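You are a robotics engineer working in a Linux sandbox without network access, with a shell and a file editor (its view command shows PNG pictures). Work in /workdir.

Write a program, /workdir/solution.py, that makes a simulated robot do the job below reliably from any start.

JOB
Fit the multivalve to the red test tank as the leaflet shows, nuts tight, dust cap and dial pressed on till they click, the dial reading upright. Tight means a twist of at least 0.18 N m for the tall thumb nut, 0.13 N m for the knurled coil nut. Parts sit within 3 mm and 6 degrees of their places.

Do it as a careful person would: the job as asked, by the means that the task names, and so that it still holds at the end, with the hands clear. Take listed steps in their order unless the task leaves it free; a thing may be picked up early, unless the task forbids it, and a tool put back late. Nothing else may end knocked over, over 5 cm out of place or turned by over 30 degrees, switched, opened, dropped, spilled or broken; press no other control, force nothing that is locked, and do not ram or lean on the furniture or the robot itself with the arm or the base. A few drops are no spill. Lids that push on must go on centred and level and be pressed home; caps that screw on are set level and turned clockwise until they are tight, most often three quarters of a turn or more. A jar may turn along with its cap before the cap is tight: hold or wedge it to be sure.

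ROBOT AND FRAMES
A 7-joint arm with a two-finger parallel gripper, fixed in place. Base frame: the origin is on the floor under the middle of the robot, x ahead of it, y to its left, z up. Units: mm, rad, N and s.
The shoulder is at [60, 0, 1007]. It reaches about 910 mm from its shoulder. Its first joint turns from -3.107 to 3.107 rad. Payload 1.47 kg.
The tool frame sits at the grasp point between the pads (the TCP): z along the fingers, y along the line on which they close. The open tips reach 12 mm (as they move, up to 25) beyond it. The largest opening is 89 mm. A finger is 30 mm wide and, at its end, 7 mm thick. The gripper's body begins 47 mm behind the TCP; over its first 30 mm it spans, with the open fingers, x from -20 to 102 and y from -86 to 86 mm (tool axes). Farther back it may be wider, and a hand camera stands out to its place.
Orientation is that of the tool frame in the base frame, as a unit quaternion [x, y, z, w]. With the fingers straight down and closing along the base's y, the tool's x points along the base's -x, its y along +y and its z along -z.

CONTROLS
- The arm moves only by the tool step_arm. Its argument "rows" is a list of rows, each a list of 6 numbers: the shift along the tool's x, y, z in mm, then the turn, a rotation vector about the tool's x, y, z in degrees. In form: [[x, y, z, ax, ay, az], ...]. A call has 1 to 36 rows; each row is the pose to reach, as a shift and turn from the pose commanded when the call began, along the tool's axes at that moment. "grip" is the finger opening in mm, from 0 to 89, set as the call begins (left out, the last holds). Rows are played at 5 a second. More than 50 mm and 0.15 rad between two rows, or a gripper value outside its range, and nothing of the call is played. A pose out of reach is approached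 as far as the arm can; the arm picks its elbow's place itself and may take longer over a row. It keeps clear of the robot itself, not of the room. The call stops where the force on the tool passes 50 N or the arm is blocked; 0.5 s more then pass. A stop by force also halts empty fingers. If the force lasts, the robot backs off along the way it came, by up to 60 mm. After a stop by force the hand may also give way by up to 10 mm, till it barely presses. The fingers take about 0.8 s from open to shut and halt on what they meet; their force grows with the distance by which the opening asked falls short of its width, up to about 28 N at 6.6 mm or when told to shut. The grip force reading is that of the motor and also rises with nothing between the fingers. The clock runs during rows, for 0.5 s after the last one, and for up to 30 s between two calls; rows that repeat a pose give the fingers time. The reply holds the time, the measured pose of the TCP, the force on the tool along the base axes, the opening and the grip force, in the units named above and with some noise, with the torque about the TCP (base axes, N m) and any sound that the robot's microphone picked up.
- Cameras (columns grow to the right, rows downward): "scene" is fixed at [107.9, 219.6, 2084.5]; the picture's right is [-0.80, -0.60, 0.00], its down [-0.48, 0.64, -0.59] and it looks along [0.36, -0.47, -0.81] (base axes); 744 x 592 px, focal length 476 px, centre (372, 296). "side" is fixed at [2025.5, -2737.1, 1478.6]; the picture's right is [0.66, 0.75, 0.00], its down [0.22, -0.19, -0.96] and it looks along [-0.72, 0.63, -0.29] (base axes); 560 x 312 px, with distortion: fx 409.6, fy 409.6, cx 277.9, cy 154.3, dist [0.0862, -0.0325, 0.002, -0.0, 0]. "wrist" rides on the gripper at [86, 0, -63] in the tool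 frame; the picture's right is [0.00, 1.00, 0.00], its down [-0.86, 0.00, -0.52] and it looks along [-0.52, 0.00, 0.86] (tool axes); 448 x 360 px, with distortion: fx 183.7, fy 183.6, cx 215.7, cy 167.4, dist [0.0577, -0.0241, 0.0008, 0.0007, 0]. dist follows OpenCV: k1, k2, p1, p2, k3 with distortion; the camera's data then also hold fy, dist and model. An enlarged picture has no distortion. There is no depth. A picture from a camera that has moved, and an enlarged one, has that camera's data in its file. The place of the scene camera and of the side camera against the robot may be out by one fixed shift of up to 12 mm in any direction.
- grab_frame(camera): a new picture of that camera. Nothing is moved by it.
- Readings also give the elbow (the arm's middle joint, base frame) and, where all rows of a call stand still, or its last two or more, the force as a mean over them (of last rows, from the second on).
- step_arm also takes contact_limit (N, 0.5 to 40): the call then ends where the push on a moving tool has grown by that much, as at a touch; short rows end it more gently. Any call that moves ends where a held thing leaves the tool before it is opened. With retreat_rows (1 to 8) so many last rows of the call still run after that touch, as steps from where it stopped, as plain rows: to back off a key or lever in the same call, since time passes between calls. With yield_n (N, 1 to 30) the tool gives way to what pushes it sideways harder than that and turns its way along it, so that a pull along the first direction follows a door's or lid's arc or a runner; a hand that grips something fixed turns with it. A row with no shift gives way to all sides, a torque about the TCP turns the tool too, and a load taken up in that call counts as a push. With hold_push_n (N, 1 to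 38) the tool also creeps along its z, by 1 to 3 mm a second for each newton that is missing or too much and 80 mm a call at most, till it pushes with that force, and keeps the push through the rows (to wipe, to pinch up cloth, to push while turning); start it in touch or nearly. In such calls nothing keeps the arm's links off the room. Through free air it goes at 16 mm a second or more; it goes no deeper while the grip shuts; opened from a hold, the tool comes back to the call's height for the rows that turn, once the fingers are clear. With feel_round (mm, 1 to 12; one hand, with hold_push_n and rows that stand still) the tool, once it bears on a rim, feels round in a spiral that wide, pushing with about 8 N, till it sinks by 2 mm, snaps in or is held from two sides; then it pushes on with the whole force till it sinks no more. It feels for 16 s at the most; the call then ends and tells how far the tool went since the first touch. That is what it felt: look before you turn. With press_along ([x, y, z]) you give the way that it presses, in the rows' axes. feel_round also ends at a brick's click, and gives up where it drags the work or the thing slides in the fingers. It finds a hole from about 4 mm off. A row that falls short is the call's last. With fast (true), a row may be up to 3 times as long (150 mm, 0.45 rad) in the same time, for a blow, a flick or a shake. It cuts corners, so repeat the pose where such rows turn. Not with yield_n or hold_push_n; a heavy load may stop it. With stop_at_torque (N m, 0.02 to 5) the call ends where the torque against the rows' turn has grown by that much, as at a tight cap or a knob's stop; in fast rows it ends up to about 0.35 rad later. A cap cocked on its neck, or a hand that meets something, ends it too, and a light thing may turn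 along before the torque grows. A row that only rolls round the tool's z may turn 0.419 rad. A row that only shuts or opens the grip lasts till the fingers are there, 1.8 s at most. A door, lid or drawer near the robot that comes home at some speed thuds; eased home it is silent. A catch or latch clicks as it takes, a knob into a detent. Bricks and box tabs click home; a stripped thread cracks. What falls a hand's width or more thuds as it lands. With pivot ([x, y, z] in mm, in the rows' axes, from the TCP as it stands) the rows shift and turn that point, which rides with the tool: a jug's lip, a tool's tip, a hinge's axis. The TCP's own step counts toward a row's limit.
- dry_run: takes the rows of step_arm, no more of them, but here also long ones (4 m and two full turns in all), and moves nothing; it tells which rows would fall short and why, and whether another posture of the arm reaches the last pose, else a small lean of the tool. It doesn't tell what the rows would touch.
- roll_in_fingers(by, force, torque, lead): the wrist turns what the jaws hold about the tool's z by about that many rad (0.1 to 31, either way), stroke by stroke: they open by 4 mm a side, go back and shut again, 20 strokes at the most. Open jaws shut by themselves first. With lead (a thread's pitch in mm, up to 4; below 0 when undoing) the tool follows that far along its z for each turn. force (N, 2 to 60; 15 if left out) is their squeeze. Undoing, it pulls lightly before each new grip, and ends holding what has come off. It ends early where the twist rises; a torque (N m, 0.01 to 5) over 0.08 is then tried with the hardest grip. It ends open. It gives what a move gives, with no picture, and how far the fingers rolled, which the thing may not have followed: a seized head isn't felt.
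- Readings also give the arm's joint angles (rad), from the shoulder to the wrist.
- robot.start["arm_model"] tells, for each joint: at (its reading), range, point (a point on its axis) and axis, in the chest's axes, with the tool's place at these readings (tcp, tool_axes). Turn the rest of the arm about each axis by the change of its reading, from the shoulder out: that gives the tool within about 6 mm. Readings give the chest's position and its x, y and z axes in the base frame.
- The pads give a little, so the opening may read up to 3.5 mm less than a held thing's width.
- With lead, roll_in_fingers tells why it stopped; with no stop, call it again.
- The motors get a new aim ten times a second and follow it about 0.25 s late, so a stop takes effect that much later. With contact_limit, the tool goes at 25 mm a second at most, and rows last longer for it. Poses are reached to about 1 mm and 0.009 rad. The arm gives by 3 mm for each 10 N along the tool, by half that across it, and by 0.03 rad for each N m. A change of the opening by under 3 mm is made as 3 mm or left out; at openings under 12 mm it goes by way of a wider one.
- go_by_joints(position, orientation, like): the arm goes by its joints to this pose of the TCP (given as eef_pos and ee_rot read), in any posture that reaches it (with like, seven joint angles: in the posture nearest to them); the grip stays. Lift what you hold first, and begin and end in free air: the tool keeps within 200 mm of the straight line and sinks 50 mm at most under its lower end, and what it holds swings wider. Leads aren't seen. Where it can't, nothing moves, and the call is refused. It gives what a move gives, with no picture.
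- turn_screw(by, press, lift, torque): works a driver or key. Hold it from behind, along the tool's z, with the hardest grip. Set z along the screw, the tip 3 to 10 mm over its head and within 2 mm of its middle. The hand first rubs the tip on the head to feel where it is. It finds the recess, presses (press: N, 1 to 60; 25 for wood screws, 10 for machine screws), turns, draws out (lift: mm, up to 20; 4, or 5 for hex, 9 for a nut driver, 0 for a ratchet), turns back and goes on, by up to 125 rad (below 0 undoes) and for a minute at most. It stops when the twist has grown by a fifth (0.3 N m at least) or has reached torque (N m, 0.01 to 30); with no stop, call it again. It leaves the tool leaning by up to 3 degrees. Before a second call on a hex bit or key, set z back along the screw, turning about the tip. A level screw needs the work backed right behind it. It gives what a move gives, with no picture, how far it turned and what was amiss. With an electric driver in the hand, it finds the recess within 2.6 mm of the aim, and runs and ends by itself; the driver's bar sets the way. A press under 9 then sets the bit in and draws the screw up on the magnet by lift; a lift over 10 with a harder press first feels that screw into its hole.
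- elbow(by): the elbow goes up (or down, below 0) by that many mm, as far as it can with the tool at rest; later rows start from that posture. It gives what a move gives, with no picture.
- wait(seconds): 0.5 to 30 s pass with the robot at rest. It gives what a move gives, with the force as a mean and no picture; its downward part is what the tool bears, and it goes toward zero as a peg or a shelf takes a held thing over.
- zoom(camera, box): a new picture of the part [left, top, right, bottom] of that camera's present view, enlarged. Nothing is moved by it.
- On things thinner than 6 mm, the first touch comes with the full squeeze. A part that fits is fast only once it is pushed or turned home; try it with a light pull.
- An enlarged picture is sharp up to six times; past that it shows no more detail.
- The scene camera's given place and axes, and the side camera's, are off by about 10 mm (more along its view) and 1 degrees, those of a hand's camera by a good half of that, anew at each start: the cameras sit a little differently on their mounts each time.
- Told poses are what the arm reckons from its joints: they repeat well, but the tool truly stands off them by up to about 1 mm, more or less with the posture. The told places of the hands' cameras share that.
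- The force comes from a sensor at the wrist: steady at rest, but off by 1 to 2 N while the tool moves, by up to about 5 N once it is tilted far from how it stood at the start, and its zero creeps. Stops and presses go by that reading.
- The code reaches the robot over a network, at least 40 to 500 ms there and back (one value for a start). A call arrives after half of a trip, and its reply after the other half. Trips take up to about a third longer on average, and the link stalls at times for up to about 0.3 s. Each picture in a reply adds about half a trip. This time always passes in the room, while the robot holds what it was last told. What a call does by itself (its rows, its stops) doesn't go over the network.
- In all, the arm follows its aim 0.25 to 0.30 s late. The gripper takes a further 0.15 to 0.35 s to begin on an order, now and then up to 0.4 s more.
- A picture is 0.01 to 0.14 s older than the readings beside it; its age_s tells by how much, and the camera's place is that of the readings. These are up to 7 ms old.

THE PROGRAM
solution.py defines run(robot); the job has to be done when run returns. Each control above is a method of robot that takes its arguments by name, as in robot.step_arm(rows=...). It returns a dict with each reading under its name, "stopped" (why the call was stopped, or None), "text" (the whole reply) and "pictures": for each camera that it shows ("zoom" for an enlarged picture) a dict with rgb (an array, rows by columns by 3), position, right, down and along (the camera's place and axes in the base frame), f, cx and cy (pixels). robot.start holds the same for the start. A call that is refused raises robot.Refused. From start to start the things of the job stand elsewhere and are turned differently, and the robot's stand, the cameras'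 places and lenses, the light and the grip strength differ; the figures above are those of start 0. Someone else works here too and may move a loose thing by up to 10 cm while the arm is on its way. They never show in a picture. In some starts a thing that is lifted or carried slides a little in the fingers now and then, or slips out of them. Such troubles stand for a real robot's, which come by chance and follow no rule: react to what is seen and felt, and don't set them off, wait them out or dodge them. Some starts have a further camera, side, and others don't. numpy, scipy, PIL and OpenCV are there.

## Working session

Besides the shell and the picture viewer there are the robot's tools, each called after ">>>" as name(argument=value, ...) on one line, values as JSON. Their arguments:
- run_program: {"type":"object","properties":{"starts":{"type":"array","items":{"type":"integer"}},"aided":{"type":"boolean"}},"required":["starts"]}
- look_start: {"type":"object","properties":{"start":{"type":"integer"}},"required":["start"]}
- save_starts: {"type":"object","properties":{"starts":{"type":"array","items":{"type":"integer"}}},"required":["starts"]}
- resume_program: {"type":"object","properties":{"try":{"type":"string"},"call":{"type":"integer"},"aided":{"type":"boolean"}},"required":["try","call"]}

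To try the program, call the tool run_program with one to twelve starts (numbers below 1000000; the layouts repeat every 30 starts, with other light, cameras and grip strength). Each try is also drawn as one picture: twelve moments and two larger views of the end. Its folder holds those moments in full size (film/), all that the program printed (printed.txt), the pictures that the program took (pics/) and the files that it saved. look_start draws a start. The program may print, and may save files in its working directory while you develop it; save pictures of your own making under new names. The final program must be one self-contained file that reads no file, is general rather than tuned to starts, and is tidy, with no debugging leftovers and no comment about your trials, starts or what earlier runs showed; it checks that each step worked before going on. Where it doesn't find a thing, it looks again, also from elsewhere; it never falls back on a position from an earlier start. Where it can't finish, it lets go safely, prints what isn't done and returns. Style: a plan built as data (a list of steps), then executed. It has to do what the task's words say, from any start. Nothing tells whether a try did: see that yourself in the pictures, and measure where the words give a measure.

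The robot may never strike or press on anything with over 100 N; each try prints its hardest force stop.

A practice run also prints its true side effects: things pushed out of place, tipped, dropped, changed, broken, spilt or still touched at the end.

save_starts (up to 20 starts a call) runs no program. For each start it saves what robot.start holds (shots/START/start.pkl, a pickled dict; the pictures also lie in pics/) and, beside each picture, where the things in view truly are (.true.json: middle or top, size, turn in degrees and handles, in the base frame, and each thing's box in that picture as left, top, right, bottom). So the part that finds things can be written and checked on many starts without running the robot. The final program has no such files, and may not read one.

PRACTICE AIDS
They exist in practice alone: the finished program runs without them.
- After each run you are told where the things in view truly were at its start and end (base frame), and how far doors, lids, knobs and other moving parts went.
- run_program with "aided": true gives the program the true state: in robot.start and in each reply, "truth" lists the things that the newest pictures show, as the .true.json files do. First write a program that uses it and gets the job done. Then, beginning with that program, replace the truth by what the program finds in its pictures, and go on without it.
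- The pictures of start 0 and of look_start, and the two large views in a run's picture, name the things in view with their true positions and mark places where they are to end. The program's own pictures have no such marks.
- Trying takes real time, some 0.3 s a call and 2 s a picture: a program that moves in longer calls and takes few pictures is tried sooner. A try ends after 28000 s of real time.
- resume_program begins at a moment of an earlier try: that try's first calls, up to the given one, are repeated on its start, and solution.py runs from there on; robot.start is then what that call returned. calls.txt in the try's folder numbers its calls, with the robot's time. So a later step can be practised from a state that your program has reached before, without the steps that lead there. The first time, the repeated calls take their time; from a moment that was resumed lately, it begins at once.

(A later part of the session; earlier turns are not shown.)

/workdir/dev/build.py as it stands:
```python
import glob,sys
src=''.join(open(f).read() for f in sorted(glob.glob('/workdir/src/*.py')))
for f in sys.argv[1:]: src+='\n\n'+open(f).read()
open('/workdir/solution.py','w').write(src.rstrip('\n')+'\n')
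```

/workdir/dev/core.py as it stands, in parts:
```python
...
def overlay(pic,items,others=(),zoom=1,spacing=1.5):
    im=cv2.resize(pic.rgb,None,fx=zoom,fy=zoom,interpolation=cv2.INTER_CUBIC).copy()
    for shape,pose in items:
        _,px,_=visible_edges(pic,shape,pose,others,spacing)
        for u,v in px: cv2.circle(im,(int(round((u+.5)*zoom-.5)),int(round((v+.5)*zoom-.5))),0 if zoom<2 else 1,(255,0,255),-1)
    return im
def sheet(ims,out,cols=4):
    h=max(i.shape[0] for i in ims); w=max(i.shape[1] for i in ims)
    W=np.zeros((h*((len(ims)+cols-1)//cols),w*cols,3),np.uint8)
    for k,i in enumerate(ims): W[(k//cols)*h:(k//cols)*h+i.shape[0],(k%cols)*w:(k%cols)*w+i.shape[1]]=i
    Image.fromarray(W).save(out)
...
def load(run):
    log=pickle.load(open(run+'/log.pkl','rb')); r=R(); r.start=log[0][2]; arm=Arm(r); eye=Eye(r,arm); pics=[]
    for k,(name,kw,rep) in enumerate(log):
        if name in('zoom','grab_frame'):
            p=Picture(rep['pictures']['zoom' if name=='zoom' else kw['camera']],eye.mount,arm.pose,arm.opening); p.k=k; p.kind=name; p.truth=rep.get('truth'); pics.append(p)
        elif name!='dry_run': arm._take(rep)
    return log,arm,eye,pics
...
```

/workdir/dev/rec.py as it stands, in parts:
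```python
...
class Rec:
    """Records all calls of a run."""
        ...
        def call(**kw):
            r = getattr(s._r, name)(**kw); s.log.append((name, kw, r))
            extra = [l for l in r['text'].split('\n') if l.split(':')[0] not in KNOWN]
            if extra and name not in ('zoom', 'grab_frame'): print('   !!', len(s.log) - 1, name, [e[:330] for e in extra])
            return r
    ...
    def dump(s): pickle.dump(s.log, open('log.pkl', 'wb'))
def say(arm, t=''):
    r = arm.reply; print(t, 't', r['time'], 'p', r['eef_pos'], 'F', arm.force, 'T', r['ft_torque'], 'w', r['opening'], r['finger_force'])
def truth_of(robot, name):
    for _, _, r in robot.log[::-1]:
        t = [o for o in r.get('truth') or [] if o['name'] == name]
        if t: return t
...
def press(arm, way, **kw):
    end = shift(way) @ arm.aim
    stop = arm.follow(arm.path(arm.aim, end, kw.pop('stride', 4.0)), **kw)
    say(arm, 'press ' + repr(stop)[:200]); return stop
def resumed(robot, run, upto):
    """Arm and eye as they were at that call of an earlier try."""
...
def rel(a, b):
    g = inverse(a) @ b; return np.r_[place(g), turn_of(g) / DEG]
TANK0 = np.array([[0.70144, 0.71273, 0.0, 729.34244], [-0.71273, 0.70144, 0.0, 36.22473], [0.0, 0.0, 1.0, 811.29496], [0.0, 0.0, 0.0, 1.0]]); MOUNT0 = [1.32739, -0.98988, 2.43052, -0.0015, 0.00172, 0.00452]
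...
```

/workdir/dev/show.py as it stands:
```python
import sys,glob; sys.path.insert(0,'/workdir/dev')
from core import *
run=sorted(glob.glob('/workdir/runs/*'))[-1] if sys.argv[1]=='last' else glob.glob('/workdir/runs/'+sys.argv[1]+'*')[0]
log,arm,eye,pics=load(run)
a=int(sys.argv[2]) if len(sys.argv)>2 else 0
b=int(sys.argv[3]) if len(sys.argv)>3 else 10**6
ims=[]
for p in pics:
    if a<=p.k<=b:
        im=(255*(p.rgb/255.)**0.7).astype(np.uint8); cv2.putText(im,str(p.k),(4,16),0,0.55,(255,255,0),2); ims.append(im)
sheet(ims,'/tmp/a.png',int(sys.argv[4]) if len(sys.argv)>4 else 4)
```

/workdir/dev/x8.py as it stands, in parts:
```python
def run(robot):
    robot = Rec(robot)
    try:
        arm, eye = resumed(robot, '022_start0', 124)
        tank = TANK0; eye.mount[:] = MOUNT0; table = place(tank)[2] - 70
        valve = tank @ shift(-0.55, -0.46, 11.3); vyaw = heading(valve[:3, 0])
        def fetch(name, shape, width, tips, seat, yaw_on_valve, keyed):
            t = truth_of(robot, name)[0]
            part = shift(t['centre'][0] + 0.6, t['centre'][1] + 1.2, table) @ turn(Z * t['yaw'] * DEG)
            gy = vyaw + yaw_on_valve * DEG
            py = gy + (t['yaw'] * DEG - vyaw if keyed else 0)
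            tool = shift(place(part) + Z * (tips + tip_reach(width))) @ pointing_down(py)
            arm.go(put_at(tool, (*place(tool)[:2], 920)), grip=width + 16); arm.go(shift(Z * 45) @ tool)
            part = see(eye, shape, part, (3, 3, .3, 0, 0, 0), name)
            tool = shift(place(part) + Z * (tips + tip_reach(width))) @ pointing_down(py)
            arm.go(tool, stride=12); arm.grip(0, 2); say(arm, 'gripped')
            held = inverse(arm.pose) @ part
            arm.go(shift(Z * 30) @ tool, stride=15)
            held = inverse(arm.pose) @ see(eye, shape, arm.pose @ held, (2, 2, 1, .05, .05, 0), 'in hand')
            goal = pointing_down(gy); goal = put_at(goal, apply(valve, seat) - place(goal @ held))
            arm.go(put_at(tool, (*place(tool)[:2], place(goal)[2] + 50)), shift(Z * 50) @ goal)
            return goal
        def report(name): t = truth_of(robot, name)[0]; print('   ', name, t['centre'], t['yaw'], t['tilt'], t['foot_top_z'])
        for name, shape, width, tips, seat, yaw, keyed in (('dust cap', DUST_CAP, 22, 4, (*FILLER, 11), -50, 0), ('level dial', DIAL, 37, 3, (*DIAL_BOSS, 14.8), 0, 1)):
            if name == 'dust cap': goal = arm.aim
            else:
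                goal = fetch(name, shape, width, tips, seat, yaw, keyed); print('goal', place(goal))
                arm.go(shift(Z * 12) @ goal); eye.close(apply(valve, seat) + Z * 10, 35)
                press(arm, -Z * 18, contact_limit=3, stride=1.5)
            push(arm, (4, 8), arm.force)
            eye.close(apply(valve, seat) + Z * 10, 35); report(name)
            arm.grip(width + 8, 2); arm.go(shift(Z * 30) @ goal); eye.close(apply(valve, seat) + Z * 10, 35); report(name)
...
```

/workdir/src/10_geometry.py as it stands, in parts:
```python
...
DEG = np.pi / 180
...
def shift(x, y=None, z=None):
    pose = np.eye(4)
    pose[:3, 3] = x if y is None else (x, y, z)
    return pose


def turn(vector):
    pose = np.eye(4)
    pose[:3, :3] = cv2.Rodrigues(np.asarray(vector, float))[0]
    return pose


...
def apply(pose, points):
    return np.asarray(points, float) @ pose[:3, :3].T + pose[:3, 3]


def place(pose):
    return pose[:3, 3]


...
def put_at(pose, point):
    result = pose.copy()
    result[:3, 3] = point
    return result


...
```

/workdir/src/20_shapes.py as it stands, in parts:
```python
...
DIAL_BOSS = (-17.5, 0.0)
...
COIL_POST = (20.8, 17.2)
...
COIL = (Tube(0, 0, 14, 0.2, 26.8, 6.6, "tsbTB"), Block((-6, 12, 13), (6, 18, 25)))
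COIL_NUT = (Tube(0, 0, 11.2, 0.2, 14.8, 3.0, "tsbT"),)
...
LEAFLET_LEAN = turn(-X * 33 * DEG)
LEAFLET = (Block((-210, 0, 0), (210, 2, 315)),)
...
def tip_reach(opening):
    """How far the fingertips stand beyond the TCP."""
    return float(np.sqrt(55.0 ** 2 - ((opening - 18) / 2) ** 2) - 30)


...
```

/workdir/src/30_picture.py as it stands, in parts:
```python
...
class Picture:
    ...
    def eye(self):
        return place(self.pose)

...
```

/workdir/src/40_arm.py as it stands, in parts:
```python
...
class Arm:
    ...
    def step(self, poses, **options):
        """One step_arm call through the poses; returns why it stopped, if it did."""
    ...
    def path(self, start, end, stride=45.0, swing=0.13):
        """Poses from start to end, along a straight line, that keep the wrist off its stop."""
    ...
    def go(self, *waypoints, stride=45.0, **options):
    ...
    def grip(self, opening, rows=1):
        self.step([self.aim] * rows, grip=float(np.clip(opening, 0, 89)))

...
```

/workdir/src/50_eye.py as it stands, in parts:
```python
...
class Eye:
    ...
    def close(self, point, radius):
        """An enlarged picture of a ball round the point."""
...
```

View /tmp/a.png

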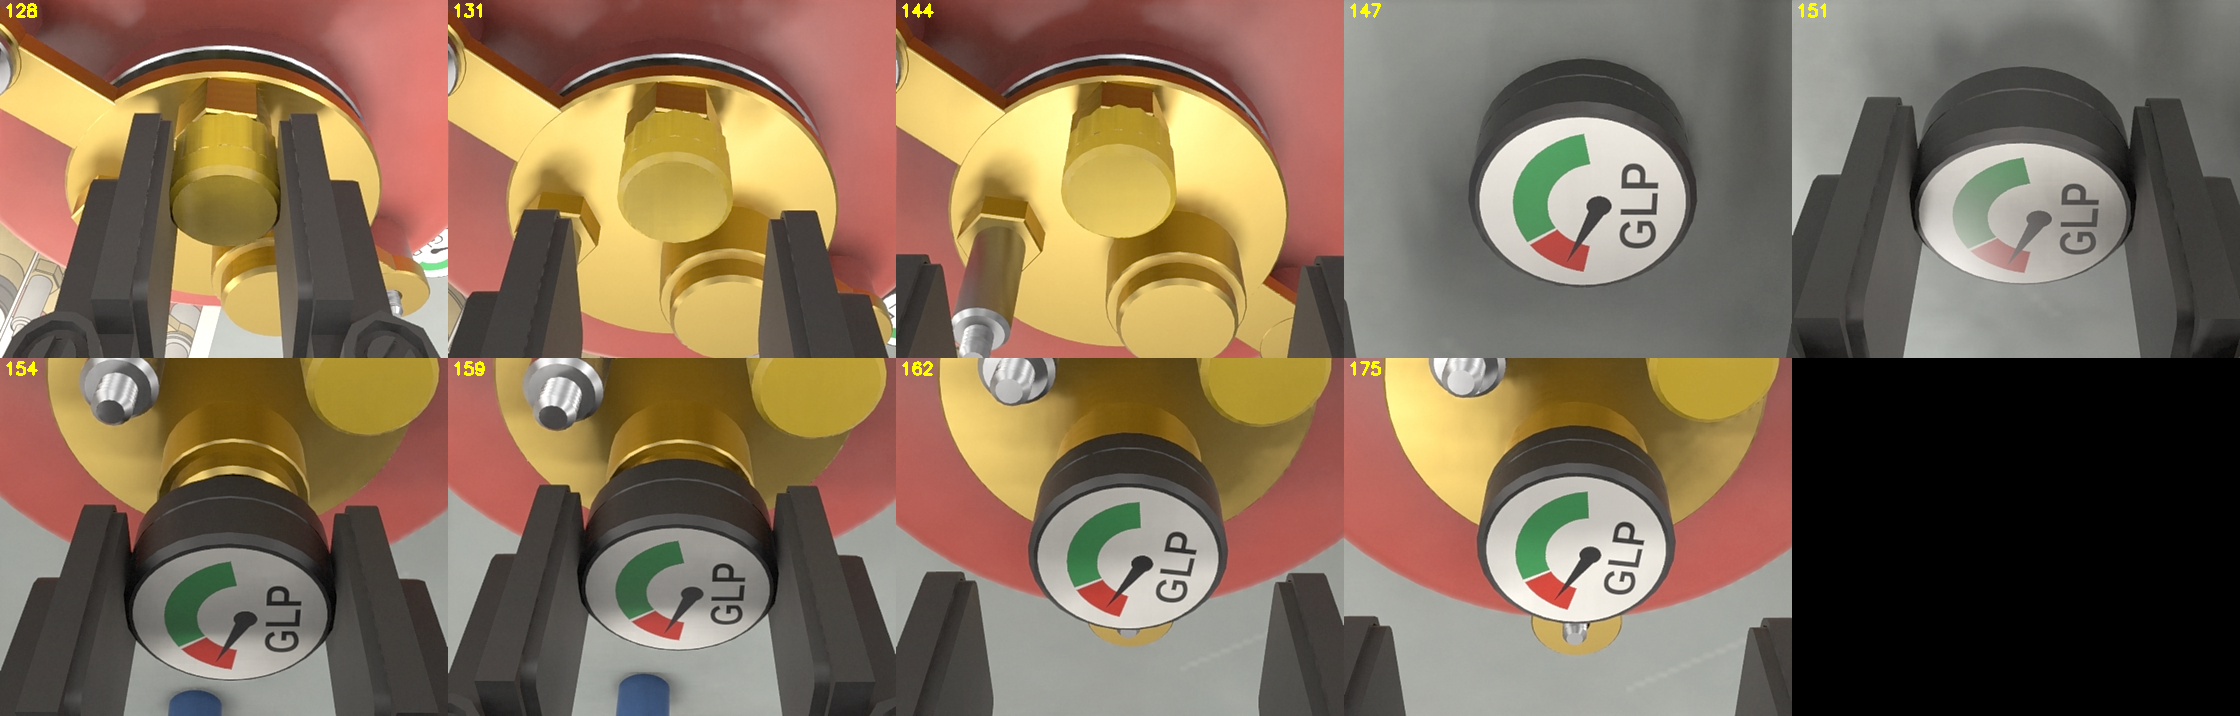

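```bash
cd /workdir && python3 - <<'E'
s=open('/workdir/dev/x8.py').read()
i=s.index("        for name, shape, width")
j=s.index("    finally")
s=s[:i].replace("'022_start0', 124","'023_start0', 155")+'''        def feel():
            r = arm.call('step_arm', rows=[[0] * 6] * 3, hold_push_n=6, feel_round=3); say(arm, 'felt')
            r = arm.call('step_arm', rows=[[0] * 6] * 5, hold_push_n=1); say(arm, 'eased')
        feel(); report('level dial')
        goal = arm.aim; seat = (*DIAL_BOSS, 14.8)
        arm.grip(45, 2); say(arm, 'open'); arm.go(shift(Z * 30) @ goal); say(arm, 'up'); eye.close(apply(valve, seat) + Z * 10, 35); report('level dial')
        top = put_at(goal, apply(valve, seat) + Z * (16 + tip_reach(0)))
        arm.go(shift(Z * 14) @ top, grip=0); print('top', place(top))
        press(arm, -Z * 18, contact_limit=3, stride=1.5)
        r = arm.call('step_arm', rows=[[0] * 6] * 10, hold_push_n=30, yield_n=4); say(arm, 'pushed')
        r = arm.call('step_arm', rows=[[0] * 6] * 10, hold_push_n=1); say(arm, 'eased')
        arm.go(shift(Z * 30) @ top); say(arm, 'up'); print(rel(shift(Z * 30) @ top, arm.pose)); arm.grip(50);  eye.close(apply(valve, seat) + Z * 10, 35); report('level dial')
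        arm.go(shift(Z * 45) @ top)
        seat = (*COIL_POST, 6.5)
        goal = fetch('valve coil', COIL, 28, 13, seat, 0, 1); print('goal', place(goal))
        arm.go(shift(Z * 38) @ goal); eye.close(apply(valve, seat) + Z * 30, 40)
        press(arm, -Z * 42, contact_limit=3, stride=3)
        if place(arm.pose)[2] > place(goal)[2] + 2: feel()
        eye.close(apply(valve, seat) + Z * 20, 40); report('valve coil')
        arm.grip(36, 2); arm.go(shift(Z * 45) @ goal); eye.close(apply(valve, seat) + Z * 20, 40); report('valve coil')
        seat = (*COIL_POST, 33.5)
        goal = fetch('knurled coil nut', COIL_NUT, 23, 3, seat, 45, 0); print('goal', place(goal))
        arm.go(shift(Z * 12) @ goal); eye.close(apply(valve, seat) + Z * 10, 35)
        press(arm, -Z * 15, contact_limit=3, stride=1.5); eye.close(apply(valve, seat) + Z * 10, 35); report('knurled coil nut')
        say(arm, 'end')
'''+s[j:]
s=s.replace("arm.go(put_at(tool, (*place(tool)[:2], place(goal)[2] + 50)), shift(Z * 50) @ goal)","arm.go(put_at(tool, (*place(tool)[:2], 910)), put_at(goal, (*place(goal)[:2], 910)))")
open('/workdir/dev/x9.py','w').write(s)
E
python3 dev/build.py dev/rec.py dev/x9.py
```

```text
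(no output)
```

>>> resume_program(try="023_start0", call=155, aided=true)

```text
start 0: the program ran to its end; ended at 433 s after 42 calls; force stops 0; side effects: mv coil nut is still touched; picture: runs/024_start0/film.png
truly, at the start (base frame, mm): seal ring middle [746.0, -152.0, 753.0], turned -45.0 degrees; multivalve middle [908.0, -88.0, 799.0], turned -45.0 degrees; valve coil middle [575.0, 217.0, 754.0], turned 79.0 degrees; tall thumb nut middle [773.0, -60.0, 753.0], turned 175.0 degrees; tall thumb nut middle [595.0, 118.0, 753.0], turned -162.0 degrees; dust cap middle [450.0, 61.0, 748.0], turned -84.0 degrees; level dial middle [644.0, 150.0, 748.0], turned 41.0 degrees; knurled coil nut middle [576.0, 6.0, 747.0], turned -159.0 degrees
truly, at the end (base frame, mm): multivalve middle [731.0, 32.0, 810.0], turned -45.0 degrees; valve coil middle [756.0, 34.0, 841.0], turned -46.0 degrees; tall thumb nut middle [773.0, -60.0, 753.0], turned 175.0 degrees; tall thumb nut middle [778.0, -14.0, 838.0], turned 69.0 degrees; dust cap middle [725.0, 6.0, 840.0], turned -84.0 degrees; level dial middle [716.0, 47.0, 844.0], turned -46.0 degrees; knurled coil nut middle [755.0, 32.0, 868.0], turned -160.0 degrees; multivalve leaflet middle [964.0, 112.0, 873.0], turned -38.0 degrees
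ommanded pose now lies on the row's line, as far along as the tool got" t 377.6 p [717.1, 48.6, 879.0] F [-0.7 -0.2  0.5] T [0.02, -0.12, 0.01] w 0.0 22.3
   !! 163 step_arm ['heard: snap']
pushed t 380.2 p [716.4, 48.6, 877.6] F [-6.67 -1.02 22.83] T [0.05, 0.03, 0.01] w 0.0 22.5
eased t 382.8 p [711.6, 47.8, 877.9] F [ 1.68 -0.47  6.16] T [-0.03, -0.15, 0.0] w 0.0 19.9
up t 384.0 p [715.8, 49.7, 906.7] F [-0.6 -0.2 -0.2] T [0.03, -0.11, 0.01] w 0.0 19.3
[-1.05 -0.25  0.96 -0.09 -0.21  0.15]
    level dial [716.0, 47.0, 844.0] -46.0 0 [836.0, 852.0]
valve coil [ 0.19 -2.3   0.06  0.    0.    0.  ] 0.81
gripped t 395.8 p [577.0, 217.5, 779.6] F [-0.51 -0.06  0.03] T [0.01, -0.07, 0.01] w 32.1 28.1
in hand [ 0.02 -1.07  0.34 -0.91 -0.68  0.  ] 0.82
goal [756.29  35.28 866.99]
   !! 179 step_arm ["stopped in row 10: the force on the tool changed by as much as was asked; the commanded pose now lies on the row's line, as far along as the tool got"]
press "stopped in row 10: the force on the tool changed by as much as was asked; the commanded pose now lies on the row's line, as far along as the tool got" t 405.8 p [756.7, 34.3, 881.4] F [ 0.  -1.2 -1.3] T [0.01, -0.14, 0.02] w 32.1 27.6
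   !! 180 step_arm ['the tool went since the first touch: [0.0, -0.1, -0.1]', 'stopped in row 3: it sank and bears again, or is held from two sides; the commanded pose is now the measured one']
felt t 414.6 p [756.6, 34.2, 867.4] F [-0.31 -1.73  3.84] T [0.01, -0.16, 0.01] w 32.1 27.4
eased t 416.2 p [756.6, 34.1, 867.4] F [-0.6  -0.62 -0.01] T [0.03, -0.14, 0.01] w 32.1 27.4
    valve coil [756.0, 34.0, 841.0] -46.0 0 [828.0, 855.0]
    valve coil [756.0, 34.0, 841.0] -46.0 0 [828.0, 855.0]
knurled coil nut [-0.81  0.75  0.01  0.    0.    0.  ] 0.78
gripped t 425.9 p [577.7, 6.8, 769.1] F [-0.62 -0.16 -0.01] T [0.03, -0.12, 0.02] w 22.7 28.0
in hand [ 0.55 -1.18  0.16 -0.07 -0.59 -0.  ] 0.82
goal [756.38  32.75 883.74]
   !! 196 step_arm ["stopped in row 6: the force on the tool changed by as much as was asked; the commanded pose now lies on the row's line, as far along as the tool got"]
press "stopped in row 6: the force on the tool changed by as much as was asked; the commanded pose now lies on the row's line, as far along as the tool got" t 432.7 p [755.7, 32.4, 889.9] F [-0.6 -0.2  0.4] T [-0.01, -0.08, 0.01] w 22.4 27.9
    knurled coil nut [755.0, 32.0, 868.0] -160.0 0 [860.0, 875.0]
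end t 432.7 p [755.7, 32.4, 889.9] F [-0.6 -0.2  0.4] T [-0.01, -0.08, 0.01] w 22.4 27.9
```

```bash
cd /workdir; R=$(ls -d /workdir/runs/* | tail -1); head -16 $R/printed.txt | cut -c1-400; python3 dev/show.py last 156 300 5
```

```text
   !! 156 step_arm ['the tool went since the first touch: [0.9, -0.6, -2.6]', 'stopped in row 3: it sank and bears again, or is held from two sides; the commanded pose is now the measured one']
felt t 368.4 p [717.6, 47.2, 866.6] F [-0.48 -0.9   5.62] T [-0.01, -0.08, 0.01] w 36.7 28.4
eased t 370.1 p [717.7, 47.1, 866.5] F [-1.16 -0.49  1.24] T [0.05, -0.09, 0.01] w 36.7 27.9
    level dial [716.0, 48.0, 845.0] -46.0 0 [837.0, 854.0]
open t 371.5 p [717.6, 47.0, 865.8] F [-0.65 -0.32  0.56] T [0.03, -0.1, 0.01] w 44.8 0.0
up t 372.8 p [718.3, 47.2, 896.5] F [-0.5 -0.2 -0.1] T [0.03, -0.11, 0.01] w 44.8 0.0
    level dial [716.0, 47.0, 845.0] -46.0 0 [837.0, 853.0]
top [716.35  48.77 877.65]
   !! 162 step_arm ["stopped in row 13: the force on the tool changed by as much as was asked; the commanded pose now lies on the row's line, as far along as the tool got"]
press "stopped in row 13: the force on the tool changed by as much as was asked; the commanded pose now lies on the row's line, as far along as the tool got" t 377.6 p [717.1, 48.6, 879.0] F [-0.7 -0.2  0.5] T [0.02, -0.12, 0.01] w 0.0 22.3
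   !! 163 step_arm ['heard: snap']
pushed t 380.2 p [716.4, 48.6, 877.6] F [-6.67 -1.02 22.83] T [0.05, 0.03, 0.01] w 0.0 22.5
eased t 382.8 p [711.6, 47.8, 877.9] F [ 1.68 -0.47  6.16] T [-0.03, -0.15, 0.0] w 0.0 19.9
up t 384.0 p [715.8, 49.7, 906.7] F [-0.6 -0.2 -0.2] T [0.03, -0.11, 0.01] w 0.0 19.3
[-1.05 -0.25  0.96 -0.09 -0.21  0.15]
    level dial [716.0, 47.0, 844.0] -46.0 0 [836.0, 852.0]
```

View /tmp/a.png

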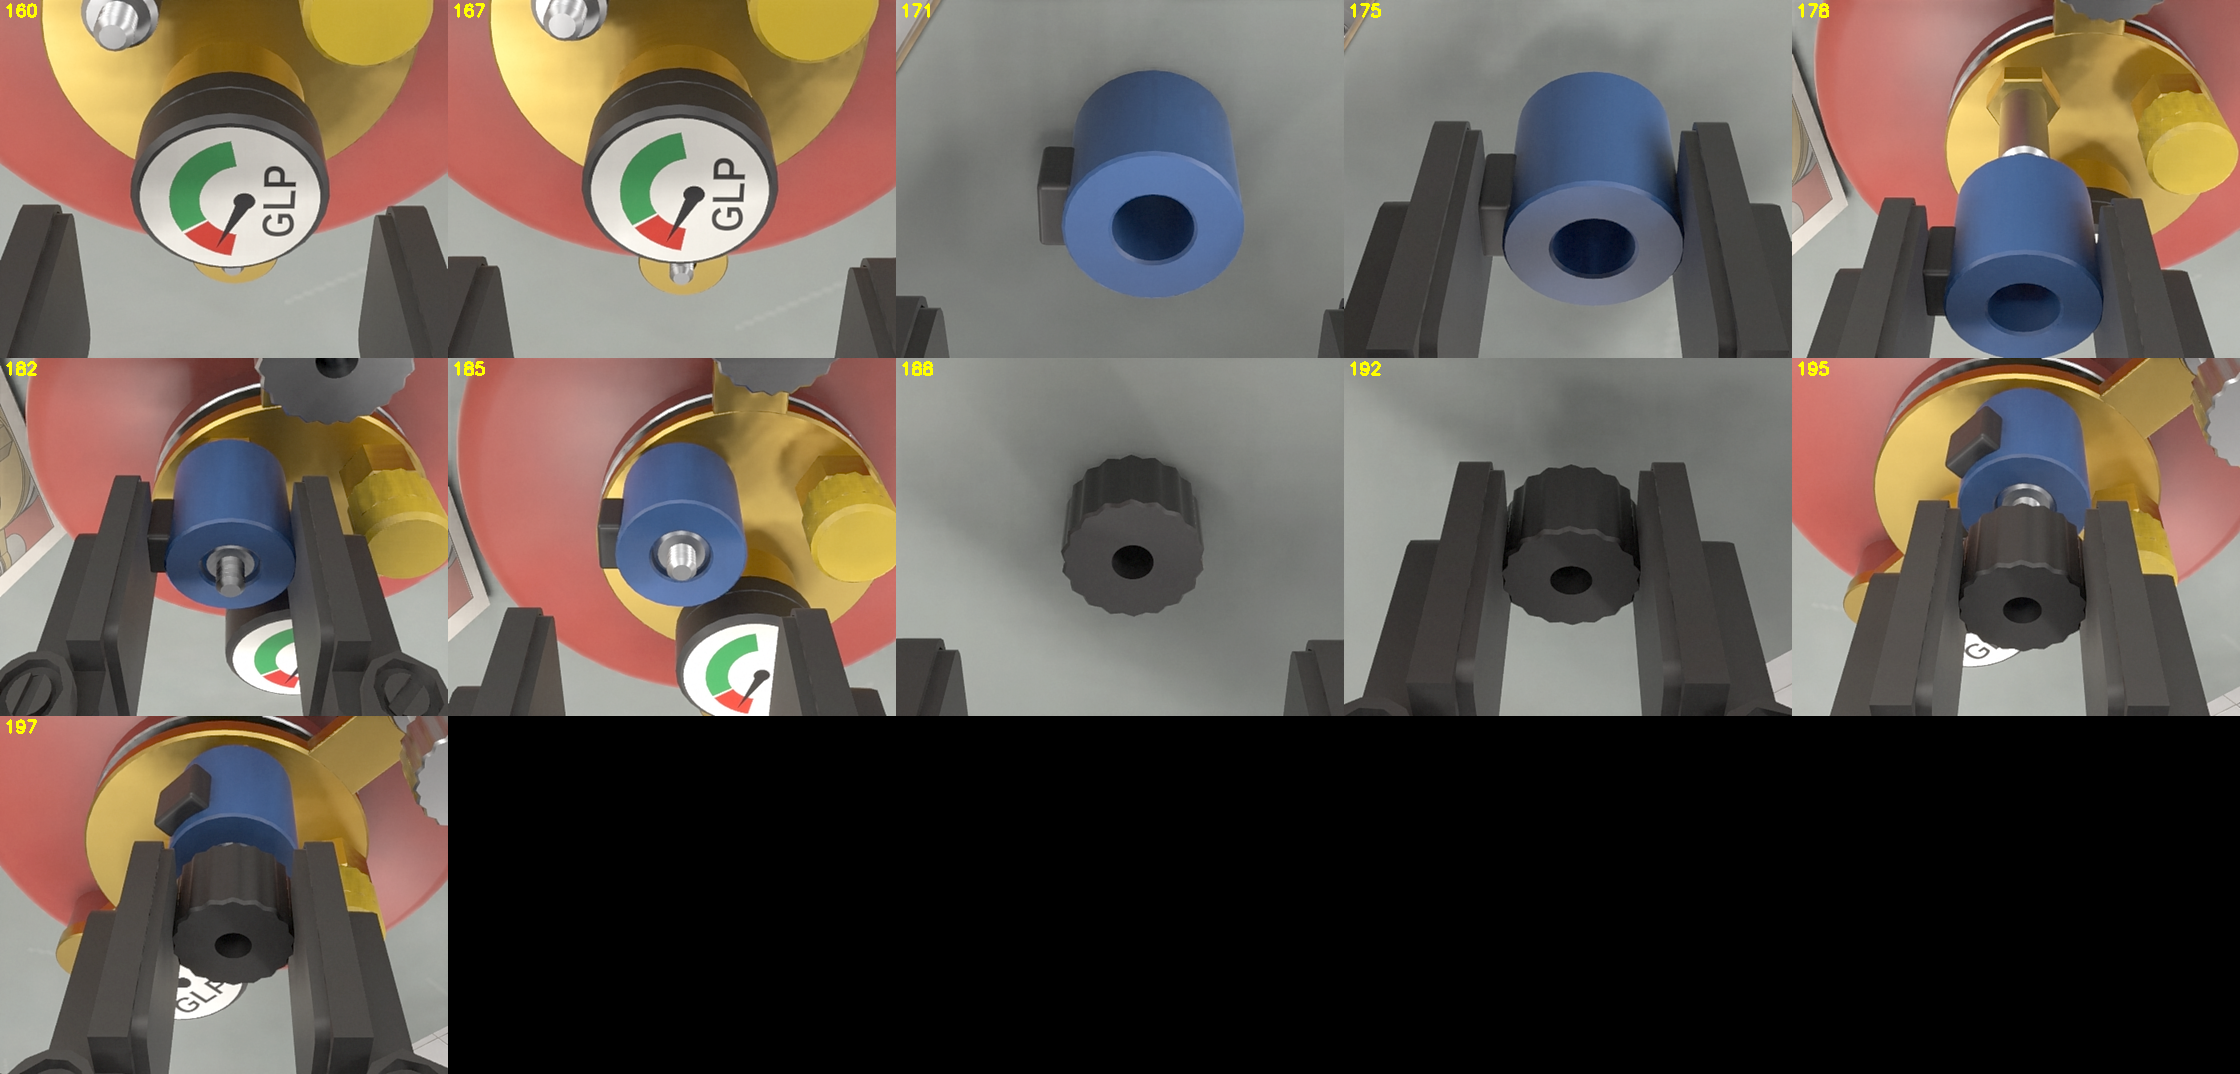

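```bash
cd /workdir && cat > dev/x10.py <<'E'
def run(robot):
    robot = Rec(robot)
    try:
        arm, eye = resumed(robot, '024_start0', 197)
        tank = TANK0; eye.mount[:] = MOUNT0; valve = tank @ shift(-0.55, -0.46, 11.3)
        seat = (*COIL_POST, 33.5)
        def report():
            eye.close(apply(valve, seat) + Z * 5, 35)
            for name in ('knurled coil nut', 'valve coil'): t = truth_of(robot, name)[0]; print('   ', name, t['centre'], t['yaw'], t['tilt'], t['foot_top_z'])
        r = arm.call('step_arm', rows=[[0] * 6] * 3, hold_push_n=4, feel_round=2); say(arm, 'felt')
        r = arm.call('step_arm', rows=[[0] * 6] * 4, hold_push_n=2); say(arm, 'eased'); report()
        for k in range(3):
            r = arm.call('roll_in_fingers', by=18.8, force=15, torque=0.18, lead=0.8); say(arm, 'rolled'); print(r['joint angles']); report()
            if r['stopped']: break
        arm.grip(0, 2); say(arm, 'grip')
        for k in range(3):
            stop = arm.step([arm.aim @ turn(Z * 0.03)] * 3); say(arm, 'twist %d %s' % (k, stop))
        arm.grip(34, 2); report()
        say(arm, 'end')
    finally:
        robot.dump()
E
python3 dev/build.py dev/rec.py dev/x10.py
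```

```text
(no output)
```

>>> resume_program(try="024_start0", call=197, aided=true)

```text
start 0: the program ran to its end; ended at 605 s after 15 calls; force stops 0; side effects: none; picture: runs/025_start0/film.png
truly, at the start (base frame, mm): seal ring middle [746.0, -152.0, 753.0], turned -45.0 degrees; multivalve middle [908.0, -88.0, 799.0], turned -45.0 degrees; valve coil middle [575.0, 217.0, 754.0], turned 79.0 degrees; tall thumb nut middle [773.0, -60.0, 753.0], turned 175.0 degrees; tall thumb nut middle [595.0, 118.0, 753.0], turned -162.0 degrees; dust cap middle [450.0, 61.0, 748.0], turned -84.0 degrees; level dial middle [644.0, 150.0, 748.0], turned 41.0 degrees; knurled coil nut middle [576.0, 6.0, 747.0], turned -159.0 degrees
truly, at the end (base frame, mm): multivalve middle [731.0, 32.0, 810.0], turned -45.0 degrees; valve coil middle [756.0, 34.0, 841.0], turned -46.0 degrees; tall thumb nut middle [773.0, -60.0, 753.0], turned 175.0 degrees; tall thumb nut middle [778.0, -14.0, 838.0], turned 69.0 degrees; dust cap middle [725.0, 6.0, 840.0], turned -84.0 degrees; level dial middle [716.0, 47.0, 844.0], turned -46.0 degrees; knurled coil nut middle [755.0, 32.0, 862.0], turned -3.0 degrees; multivalve leaflet middle [964.0, 112.0, 873.0], turned -38.0 degrees
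   !! 198 step_arm ['the tool went since the first touch: [-0.6, 0.2, -0.1]']
felt t 450.1 p [755.4, 32.6, 889.6] F [ 0.12 -0.37  3.26] T [-0.01, -0.19, 0.03] w 22.4 27.4
eased t 451.6 p [755.4, 32.6, 889.6] F [ 1.21 -2.09  2.34] T [0.18, -0.27, 0.03] w 22.4 28.2
    knurled coil nut [755.0, 33.0, 868.0] -160.0 0 [860.0, 876.0]
    valve coil [756.0, 34.0, 841.0] -46.0 0 [828.0, 855.0]
   !! 201 roll_in_fingers ['fingers rolled: 18.675', 'strokes: 7']
rolled t 514.7 p [755.5, 33.1, 886.8] F [-0.56 -0.32 -0.25] T [0.02, -0.09, 0.02] w 34.3 0.1
[0.26, 0.951, -0.438, 0.911, 0.351, 1.318, 2.843]
    knurled coil nut [755.0, 32.0, 865.0] -153.0 0 [858.0, 873.0]
    valve coil [756.0, 34.0, 841.0] -46.0 0 [828.0, 855.0]
   !! 203 roll_in_fingers ['fingers rolled: 15.533', 'strokes: 6']
rolled t 576.4 p [756.1, 33.3, 882.0] F [-1.04 -0.26  0.45] T [0.01, -0.06, 0.02] w 34.3 0.1
[0.25, 0.955, -0.414, 0.913, 0.335, 1.309, 2.686]
    knurled coil nut [755.0, 32.0, 863.0] 35.0 0 [855.0, 870.0]
    valve coil [756.0, 34.0, 841.0] -46.0 0 [828.0, 855.0]
   !! 205 roll_in_fingers ['fingers rolled: 0.524', 'strokes: 2', 'stopped: the twist at the wrist rose to the torque asked for']
rolled t 598.4 p [756.5, 33.6, 882.1] F [-0.22 -0.15  0.13] T [0.03, -0.08, 0.02] w 34.3 0.0
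[-0.026, 0.927, 0.159, 0.915, -0.141, 1.288, -0.698]
    knurled coil nut [755.0, 32.0, 862.0] 1.0 0 [855.0, 870.0]
    valve coil [756.0, 34.0, 841.0] -46.0 0 [828.0, 855.0]
grip t 600.1 p [756.6, 33.6, 882.1] F [ 0.01 -0.18  0.25] T [0.05, -0.16, 0.0] w 22.4 28.2
twist 0  t 601.4 p [756.6, 33.6, 882.1] F [ 1.3  -0.39  0.24] T [-0.04, -0.05, 0.2] w 22.4 28.2
twist 1  t 602.6 p [756.7, 33.6, 882.1] F [ 1.37 -0.4   0.69] T [-0.02, -0.04, 0.29] w 22.4 28.2
twist 2  t 603.8 p [756.8, 33.6, 882.1] F [ 0.91 -0.27  0.65] T [0.07, -0.06, 0.25] w 22.4 27.8
    knurled coil nut [755.0, 32.0, 862.0] -3.0 0 [855.0, 870.0]
    valve coil [756.0, 34.0, 841.0] -46.0 0 [828.0, 855.0]
end t 605.2 p [756.6, 33.5, 882.0] F [-0.03 -0.36  0.22] T [0.05, -0.08, 0.02] w 33.5 0.0
```

```bash
cd /workdir && cat > dev/t5.py <<'E'
import sys; sys.path.insert(0,'/workdir/dev')
from core import *
ims=[]
for run,(x,y,yaw) in (('011_start14',(788,393,-89)),('011_start2',(353,883,-10)),('011_start5',(550,448,-2)),('011_start18',(926,127,-53)),('012_start0',(964,112,-38))):
    log,arm,eye,pics=load('runs/'+run)
    eye.mount[:]={'011_start14':[1.26,-1.37,-2.2,.0063,.002,-.004],'011_start2':[5.26,2.16,-7.83,.005,.004,-.003],'011_start5':[.8,-4.55,-9.33,.0147,.0026,-.0047],'011_start18':[-1.14,4.32,1.1,-.0054,0,-.001],'012_start0':[1.33,-.99,2.43,-.0015,.0017,.0045]}[run]
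    p=[p for p in pics if p.kind=='grab_frame' and p.k<6][-1]
    L=shift(x,y,740)@turn(Z*yaw*DEG)@shift(0,-96,0)@LEAFLET_LEAN
    ims.append(overlay(p,[(LEAFLET,L)],zoom=1.5,spacing=10))
sheet(ims,'/tmp/a.png',3)
E
python3 dev/t5.py
```

```text
(no output)
```

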